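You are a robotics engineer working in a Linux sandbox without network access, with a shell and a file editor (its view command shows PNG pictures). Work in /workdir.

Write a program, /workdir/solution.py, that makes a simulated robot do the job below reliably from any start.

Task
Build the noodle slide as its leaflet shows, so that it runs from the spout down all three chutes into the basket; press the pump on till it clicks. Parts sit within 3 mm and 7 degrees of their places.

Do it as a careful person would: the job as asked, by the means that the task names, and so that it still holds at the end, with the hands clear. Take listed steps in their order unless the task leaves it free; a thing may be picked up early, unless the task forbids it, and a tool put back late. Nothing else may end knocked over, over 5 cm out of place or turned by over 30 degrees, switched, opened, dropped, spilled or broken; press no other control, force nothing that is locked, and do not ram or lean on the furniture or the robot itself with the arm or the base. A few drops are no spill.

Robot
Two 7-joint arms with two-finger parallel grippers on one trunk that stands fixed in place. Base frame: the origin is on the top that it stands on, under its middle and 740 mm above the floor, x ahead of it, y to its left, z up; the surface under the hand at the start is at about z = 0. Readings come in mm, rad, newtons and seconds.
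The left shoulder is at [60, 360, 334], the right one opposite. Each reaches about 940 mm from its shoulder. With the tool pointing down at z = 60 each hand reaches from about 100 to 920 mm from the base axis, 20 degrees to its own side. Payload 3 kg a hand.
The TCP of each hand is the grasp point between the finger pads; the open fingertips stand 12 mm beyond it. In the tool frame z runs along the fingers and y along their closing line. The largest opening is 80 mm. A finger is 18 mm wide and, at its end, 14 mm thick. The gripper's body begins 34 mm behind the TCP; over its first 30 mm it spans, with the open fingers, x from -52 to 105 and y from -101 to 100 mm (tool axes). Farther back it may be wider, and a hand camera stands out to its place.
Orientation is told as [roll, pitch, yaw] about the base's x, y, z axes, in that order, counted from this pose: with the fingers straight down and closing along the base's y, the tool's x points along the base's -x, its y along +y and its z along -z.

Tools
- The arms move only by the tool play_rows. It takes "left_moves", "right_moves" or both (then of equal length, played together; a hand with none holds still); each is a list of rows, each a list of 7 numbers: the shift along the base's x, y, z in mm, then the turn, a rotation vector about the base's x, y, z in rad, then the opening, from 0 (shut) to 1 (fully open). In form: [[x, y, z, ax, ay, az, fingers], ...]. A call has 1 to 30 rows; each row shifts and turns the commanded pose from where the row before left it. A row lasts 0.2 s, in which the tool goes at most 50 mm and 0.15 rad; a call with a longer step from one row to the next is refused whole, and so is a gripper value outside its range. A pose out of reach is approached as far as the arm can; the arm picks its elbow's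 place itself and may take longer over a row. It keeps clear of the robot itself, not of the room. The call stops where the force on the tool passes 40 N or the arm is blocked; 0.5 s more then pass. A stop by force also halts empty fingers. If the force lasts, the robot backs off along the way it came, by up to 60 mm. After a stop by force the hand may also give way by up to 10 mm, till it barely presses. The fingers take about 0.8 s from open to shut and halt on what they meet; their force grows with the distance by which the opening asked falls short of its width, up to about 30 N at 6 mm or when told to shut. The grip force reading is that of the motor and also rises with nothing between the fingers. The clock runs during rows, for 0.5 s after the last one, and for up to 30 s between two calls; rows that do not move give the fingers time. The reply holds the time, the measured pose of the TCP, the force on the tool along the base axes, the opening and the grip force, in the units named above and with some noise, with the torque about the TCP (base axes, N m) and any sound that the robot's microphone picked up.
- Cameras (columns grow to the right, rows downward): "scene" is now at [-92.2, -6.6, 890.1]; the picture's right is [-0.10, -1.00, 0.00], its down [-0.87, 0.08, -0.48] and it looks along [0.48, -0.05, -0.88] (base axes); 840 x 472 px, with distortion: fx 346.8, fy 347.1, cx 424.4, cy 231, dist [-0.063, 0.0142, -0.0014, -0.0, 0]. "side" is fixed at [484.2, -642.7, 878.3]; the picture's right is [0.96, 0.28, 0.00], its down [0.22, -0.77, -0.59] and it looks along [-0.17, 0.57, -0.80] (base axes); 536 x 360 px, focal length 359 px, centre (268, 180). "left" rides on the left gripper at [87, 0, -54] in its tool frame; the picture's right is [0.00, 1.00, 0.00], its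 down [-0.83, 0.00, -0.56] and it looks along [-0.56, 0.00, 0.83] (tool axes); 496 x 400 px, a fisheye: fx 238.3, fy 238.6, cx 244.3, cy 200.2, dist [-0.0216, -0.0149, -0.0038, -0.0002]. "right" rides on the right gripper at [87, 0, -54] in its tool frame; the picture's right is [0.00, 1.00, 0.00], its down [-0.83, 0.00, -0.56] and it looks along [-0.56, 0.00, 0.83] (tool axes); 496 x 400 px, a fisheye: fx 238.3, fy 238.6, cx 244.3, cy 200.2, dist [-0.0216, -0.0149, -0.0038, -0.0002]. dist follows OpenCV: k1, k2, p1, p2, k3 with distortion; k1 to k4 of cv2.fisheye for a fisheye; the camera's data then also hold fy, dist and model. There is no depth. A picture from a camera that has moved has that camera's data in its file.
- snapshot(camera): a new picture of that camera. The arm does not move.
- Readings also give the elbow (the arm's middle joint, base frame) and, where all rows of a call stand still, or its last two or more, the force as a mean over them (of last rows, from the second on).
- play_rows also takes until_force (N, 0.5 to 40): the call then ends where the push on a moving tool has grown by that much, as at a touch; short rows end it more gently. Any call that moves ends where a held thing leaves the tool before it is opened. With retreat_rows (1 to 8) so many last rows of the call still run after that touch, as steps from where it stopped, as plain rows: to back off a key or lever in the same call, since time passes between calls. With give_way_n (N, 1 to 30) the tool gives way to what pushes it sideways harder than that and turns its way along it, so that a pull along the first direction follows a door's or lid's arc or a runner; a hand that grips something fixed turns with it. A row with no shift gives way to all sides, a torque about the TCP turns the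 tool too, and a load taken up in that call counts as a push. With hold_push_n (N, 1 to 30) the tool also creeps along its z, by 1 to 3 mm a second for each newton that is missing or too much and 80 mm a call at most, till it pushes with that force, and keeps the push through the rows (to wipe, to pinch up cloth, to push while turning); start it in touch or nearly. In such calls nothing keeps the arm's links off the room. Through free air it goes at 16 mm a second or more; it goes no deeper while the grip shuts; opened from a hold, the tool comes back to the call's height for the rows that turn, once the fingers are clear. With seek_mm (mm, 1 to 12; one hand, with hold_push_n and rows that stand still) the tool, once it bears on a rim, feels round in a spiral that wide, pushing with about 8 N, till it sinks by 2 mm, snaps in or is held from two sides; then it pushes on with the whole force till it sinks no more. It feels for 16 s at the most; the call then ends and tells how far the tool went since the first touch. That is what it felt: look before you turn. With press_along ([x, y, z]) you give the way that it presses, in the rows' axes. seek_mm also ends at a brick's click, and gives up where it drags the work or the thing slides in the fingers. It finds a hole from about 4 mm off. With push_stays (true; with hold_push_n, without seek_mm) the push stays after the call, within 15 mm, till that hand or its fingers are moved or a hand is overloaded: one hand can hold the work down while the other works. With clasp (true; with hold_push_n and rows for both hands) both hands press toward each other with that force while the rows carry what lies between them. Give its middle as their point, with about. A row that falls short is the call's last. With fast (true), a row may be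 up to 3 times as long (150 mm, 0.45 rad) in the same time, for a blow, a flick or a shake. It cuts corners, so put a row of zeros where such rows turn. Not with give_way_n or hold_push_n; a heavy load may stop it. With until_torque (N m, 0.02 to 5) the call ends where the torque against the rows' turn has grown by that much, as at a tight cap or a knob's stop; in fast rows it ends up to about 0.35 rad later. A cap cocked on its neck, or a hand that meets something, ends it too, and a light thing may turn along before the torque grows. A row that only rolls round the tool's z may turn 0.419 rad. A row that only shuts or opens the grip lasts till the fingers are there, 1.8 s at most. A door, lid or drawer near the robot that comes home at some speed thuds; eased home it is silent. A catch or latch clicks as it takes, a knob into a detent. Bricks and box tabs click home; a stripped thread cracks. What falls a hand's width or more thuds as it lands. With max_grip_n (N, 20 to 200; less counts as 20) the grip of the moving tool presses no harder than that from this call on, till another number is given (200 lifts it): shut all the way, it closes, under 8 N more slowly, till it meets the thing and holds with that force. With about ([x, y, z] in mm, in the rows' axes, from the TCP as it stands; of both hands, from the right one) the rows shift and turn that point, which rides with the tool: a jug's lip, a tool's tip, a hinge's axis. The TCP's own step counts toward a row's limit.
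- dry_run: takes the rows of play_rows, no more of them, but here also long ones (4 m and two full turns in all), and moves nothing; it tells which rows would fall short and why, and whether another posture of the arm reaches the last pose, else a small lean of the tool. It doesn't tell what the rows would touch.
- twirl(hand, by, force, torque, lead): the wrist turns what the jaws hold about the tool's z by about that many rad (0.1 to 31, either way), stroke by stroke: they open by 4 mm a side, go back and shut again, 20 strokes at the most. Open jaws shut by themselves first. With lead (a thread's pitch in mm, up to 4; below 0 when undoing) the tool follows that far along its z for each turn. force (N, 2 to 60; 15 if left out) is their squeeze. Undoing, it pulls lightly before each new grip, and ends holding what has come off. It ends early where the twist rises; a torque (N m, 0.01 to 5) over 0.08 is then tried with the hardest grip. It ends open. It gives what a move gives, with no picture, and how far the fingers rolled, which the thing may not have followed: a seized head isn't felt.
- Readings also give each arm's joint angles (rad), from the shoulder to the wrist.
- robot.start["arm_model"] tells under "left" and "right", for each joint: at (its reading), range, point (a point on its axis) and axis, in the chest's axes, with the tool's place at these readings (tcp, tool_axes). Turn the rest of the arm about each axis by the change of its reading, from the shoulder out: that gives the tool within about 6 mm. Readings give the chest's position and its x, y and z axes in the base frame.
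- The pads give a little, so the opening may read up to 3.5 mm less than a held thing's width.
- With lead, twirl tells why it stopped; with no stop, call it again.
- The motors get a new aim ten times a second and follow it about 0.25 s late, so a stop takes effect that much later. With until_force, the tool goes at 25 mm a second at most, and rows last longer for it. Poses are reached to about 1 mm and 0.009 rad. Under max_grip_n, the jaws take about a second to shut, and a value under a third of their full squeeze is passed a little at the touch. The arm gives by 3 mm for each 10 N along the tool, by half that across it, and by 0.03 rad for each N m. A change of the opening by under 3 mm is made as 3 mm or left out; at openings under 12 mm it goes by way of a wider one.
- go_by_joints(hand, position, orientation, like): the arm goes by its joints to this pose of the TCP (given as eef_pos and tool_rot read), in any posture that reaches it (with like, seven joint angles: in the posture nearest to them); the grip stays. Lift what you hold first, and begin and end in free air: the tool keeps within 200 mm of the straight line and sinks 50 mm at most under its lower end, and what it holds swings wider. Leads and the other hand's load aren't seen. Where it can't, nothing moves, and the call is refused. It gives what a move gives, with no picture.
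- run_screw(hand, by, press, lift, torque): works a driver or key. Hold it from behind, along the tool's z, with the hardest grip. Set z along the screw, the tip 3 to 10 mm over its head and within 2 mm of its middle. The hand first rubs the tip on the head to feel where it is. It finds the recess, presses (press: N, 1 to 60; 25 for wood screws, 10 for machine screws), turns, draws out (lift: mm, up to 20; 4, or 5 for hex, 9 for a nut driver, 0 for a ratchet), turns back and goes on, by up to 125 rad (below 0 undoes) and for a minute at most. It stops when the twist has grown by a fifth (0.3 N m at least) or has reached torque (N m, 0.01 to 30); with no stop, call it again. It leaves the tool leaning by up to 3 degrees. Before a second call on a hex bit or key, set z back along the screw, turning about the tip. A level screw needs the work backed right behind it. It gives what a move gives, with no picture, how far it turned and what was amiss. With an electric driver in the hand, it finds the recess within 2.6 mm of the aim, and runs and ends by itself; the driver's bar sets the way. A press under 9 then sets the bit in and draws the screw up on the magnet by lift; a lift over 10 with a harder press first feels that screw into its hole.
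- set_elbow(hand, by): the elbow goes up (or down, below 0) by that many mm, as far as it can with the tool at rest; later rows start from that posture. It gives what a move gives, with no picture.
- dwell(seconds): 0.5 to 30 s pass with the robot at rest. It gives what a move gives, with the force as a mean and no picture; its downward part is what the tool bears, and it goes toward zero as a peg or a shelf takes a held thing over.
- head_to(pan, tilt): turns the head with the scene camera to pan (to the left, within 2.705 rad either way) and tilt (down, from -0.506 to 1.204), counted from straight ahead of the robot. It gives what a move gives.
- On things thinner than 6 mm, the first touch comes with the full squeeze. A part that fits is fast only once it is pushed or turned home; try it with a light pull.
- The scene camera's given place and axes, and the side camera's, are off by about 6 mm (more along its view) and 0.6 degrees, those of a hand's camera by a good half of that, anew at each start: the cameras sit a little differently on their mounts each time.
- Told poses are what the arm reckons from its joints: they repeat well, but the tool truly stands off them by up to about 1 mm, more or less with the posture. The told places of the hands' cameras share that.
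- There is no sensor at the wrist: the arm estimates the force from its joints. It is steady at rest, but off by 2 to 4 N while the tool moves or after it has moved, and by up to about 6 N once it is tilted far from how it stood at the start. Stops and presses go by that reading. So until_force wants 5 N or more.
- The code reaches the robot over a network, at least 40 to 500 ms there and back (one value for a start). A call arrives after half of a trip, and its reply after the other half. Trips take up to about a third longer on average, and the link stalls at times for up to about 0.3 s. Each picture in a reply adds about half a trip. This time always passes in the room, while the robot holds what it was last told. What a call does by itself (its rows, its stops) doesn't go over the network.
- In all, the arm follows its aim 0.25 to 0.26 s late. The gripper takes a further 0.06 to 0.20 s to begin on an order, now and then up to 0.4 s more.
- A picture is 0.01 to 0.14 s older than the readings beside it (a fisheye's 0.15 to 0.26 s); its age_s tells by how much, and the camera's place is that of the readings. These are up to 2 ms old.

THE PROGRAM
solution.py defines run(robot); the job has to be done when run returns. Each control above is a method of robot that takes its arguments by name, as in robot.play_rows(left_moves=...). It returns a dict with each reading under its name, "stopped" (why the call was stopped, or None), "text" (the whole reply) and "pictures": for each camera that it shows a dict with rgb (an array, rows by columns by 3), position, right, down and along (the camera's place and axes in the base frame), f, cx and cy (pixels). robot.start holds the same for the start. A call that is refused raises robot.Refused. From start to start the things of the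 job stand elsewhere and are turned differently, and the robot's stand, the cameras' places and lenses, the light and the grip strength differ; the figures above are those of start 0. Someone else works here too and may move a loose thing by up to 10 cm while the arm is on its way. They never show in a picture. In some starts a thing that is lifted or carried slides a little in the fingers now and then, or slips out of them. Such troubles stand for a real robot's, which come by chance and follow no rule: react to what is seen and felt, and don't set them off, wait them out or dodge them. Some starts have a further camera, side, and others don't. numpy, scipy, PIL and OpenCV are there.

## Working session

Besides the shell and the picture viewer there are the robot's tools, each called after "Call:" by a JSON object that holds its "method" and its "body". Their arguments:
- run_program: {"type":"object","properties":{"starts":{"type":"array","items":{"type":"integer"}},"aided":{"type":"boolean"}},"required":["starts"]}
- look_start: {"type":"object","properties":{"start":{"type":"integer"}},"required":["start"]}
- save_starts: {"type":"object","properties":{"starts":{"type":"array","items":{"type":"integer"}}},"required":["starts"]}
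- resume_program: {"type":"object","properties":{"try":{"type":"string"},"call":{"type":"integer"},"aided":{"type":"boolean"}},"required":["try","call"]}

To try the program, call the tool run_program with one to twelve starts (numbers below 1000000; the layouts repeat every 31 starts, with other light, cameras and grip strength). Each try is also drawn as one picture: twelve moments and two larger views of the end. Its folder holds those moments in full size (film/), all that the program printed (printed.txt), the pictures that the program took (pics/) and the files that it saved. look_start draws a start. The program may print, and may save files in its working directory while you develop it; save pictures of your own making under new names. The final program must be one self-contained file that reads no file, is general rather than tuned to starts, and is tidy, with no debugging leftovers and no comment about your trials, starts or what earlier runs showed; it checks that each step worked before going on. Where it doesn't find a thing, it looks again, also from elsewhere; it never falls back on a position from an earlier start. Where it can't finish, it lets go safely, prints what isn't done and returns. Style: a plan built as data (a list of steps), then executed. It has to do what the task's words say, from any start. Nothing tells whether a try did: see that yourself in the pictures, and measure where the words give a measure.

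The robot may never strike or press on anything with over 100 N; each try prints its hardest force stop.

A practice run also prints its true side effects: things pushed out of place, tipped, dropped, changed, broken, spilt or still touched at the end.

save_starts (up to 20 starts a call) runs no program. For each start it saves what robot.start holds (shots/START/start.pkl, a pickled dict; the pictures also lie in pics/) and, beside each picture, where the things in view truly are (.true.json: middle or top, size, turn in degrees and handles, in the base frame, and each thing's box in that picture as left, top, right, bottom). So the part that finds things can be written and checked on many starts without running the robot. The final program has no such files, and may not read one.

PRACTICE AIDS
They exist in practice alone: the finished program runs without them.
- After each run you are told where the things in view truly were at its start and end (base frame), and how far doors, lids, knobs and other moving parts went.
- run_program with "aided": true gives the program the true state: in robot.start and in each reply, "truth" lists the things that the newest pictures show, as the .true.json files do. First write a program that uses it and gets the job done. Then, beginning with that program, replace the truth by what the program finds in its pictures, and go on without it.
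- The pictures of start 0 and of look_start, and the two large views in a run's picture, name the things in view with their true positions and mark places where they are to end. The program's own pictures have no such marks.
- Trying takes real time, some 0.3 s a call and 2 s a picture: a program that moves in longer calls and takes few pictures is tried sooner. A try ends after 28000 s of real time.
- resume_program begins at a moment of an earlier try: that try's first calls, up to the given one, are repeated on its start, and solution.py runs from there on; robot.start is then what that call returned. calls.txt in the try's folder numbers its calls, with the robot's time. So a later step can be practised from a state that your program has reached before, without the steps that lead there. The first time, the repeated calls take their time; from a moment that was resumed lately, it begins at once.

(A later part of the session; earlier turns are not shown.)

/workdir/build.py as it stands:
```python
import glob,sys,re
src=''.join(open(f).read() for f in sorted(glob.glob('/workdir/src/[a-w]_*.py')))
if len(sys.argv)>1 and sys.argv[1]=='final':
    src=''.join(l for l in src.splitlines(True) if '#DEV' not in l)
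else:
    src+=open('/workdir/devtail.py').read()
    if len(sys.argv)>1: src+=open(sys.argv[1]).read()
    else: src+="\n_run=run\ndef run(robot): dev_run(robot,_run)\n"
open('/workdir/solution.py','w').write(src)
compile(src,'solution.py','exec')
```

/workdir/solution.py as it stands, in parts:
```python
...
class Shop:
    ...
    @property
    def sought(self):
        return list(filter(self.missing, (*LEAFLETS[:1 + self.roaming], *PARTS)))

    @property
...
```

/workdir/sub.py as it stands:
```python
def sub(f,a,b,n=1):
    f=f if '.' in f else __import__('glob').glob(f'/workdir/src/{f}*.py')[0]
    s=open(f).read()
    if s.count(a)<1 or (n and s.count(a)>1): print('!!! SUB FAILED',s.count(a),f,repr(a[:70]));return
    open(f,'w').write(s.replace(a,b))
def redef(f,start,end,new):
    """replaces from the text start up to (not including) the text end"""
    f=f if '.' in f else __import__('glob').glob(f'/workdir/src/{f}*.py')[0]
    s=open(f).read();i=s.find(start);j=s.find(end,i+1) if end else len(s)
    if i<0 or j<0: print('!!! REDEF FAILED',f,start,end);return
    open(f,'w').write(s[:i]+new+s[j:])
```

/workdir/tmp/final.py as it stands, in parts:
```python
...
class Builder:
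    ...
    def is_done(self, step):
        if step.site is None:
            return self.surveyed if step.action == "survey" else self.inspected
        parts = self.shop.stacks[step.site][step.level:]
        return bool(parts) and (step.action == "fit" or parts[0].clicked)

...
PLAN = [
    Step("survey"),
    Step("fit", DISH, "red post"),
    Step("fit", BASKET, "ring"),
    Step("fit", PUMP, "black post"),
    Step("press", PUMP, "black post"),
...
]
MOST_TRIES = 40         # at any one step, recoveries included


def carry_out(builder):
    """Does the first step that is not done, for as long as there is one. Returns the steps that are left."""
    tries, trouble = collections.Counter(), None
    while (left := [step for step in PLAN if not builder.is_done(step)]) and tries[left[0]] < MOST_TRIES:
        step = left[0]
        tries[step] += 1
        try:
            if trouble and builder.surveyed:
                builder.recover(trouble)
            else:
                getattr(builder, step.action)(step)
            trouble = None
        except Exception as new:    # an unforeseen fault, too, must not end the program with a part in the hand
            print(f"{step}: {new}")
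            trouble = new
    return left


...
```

Call:
{"method": "resume_program", "body": {"try": "048_start257", "call": 1}}

```text
start 257: the program ran to its end; ended at 632 s after 176 calls; force stops 0; side effects: none; picture: runs/054_start257/film.png
truly, at the start (base frame, mm): noodle slide basin middle [339.0, 153.0, 25.0], turned 89.0 degrees; bamboo joint middle [163.0, -268.0, 15.0], turned -98.0 degrees; bamboo chute middle [217.0, 420.0, 32.0], turned -42.0 degrees; bamboo joint middle [273.0, -5.0, 27.0], turned 67.0 degrees; bamboo joint middle [252.0, -84.0, 36.0], turned -40.0 degrees; bamboo chute middle [360.0, 436.0, 32.0], turned -92.0 degrees; bamboo joint middle [250.0, -277.0, 36.0], turned 83.0 degrees; bamboo joint middle [546.0, -246.0, 15.0], turned -89.0 degrees; bamboo joint middle [303.0, -178.0, 36.0], turned -60.0 degrees; bamboo chute middle [460.0, 433.0, 32.0], turned -92.0 degrees; noodle basket middle [527.0, -152.0, 30.0], turned 82.0 degrees; spring onion dish middle [382.0, -142.0, 25.0], turned 48.0 degrees; riser pipe middle [465.0, -255.0, 85.0], turned -90.0 degrees; water spout middle [433.0, 574.0, 26.0], turned -152.0 degrees; water pump middle [197.0, -175.0, 28.0], turned -151.0 degrees; noodle slide leaflet middle [651.0, 221.0, 133.0], turned -92.0 degrees
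truly, at the end (base frame, mm): noodle slide basin middle [339.0, 153.0, 25.0], turned 89.0 degrees; bamboo joint middle [163.0, -268.0, 15.0], turned -98.0 degrees; bamboo chute middle [217.0, 420.0, 32.0], turned -42.0 degrees; bamboo joint middle [273.0, -5.0, 27.0], turned 67.0 degrees; bamboo joint middle [252.0, -84.0, 36.0], turned -40.0 degrees; bamboo chute middle [360.0, 436.0, 32.0], turned -92.0 degrees; bamboo joint middle [250.0, -277.0, 36.0], turned 83.0 degrees; bamboo joint middle [546.0, -246.0, 15.0], turned -89.0 degrees; bamboo joint middle [303.0, -178.0, 36.0], turned -60.0 degrees; bamboo chute middle [460.0, 433.0, 32.0], turned -92.0 degrees; noodle basket middle [527.0, -152.0, 30.0], turned 82.0 degrees; spring onion dish middle [382.0, -142.0, 25.0], turned 48.0 degrees; riser pipe middle [465.0, -255.0, 85.0], turned -90.0 degrees; water spout middle [433.0, 574.0, 26.0], turned -152.0 degrees; water pump middle [197.0, -175.0, 28.0], turned -151.0 degrees
calls 176 pics 56 cpu 221 clock [632.1]
```

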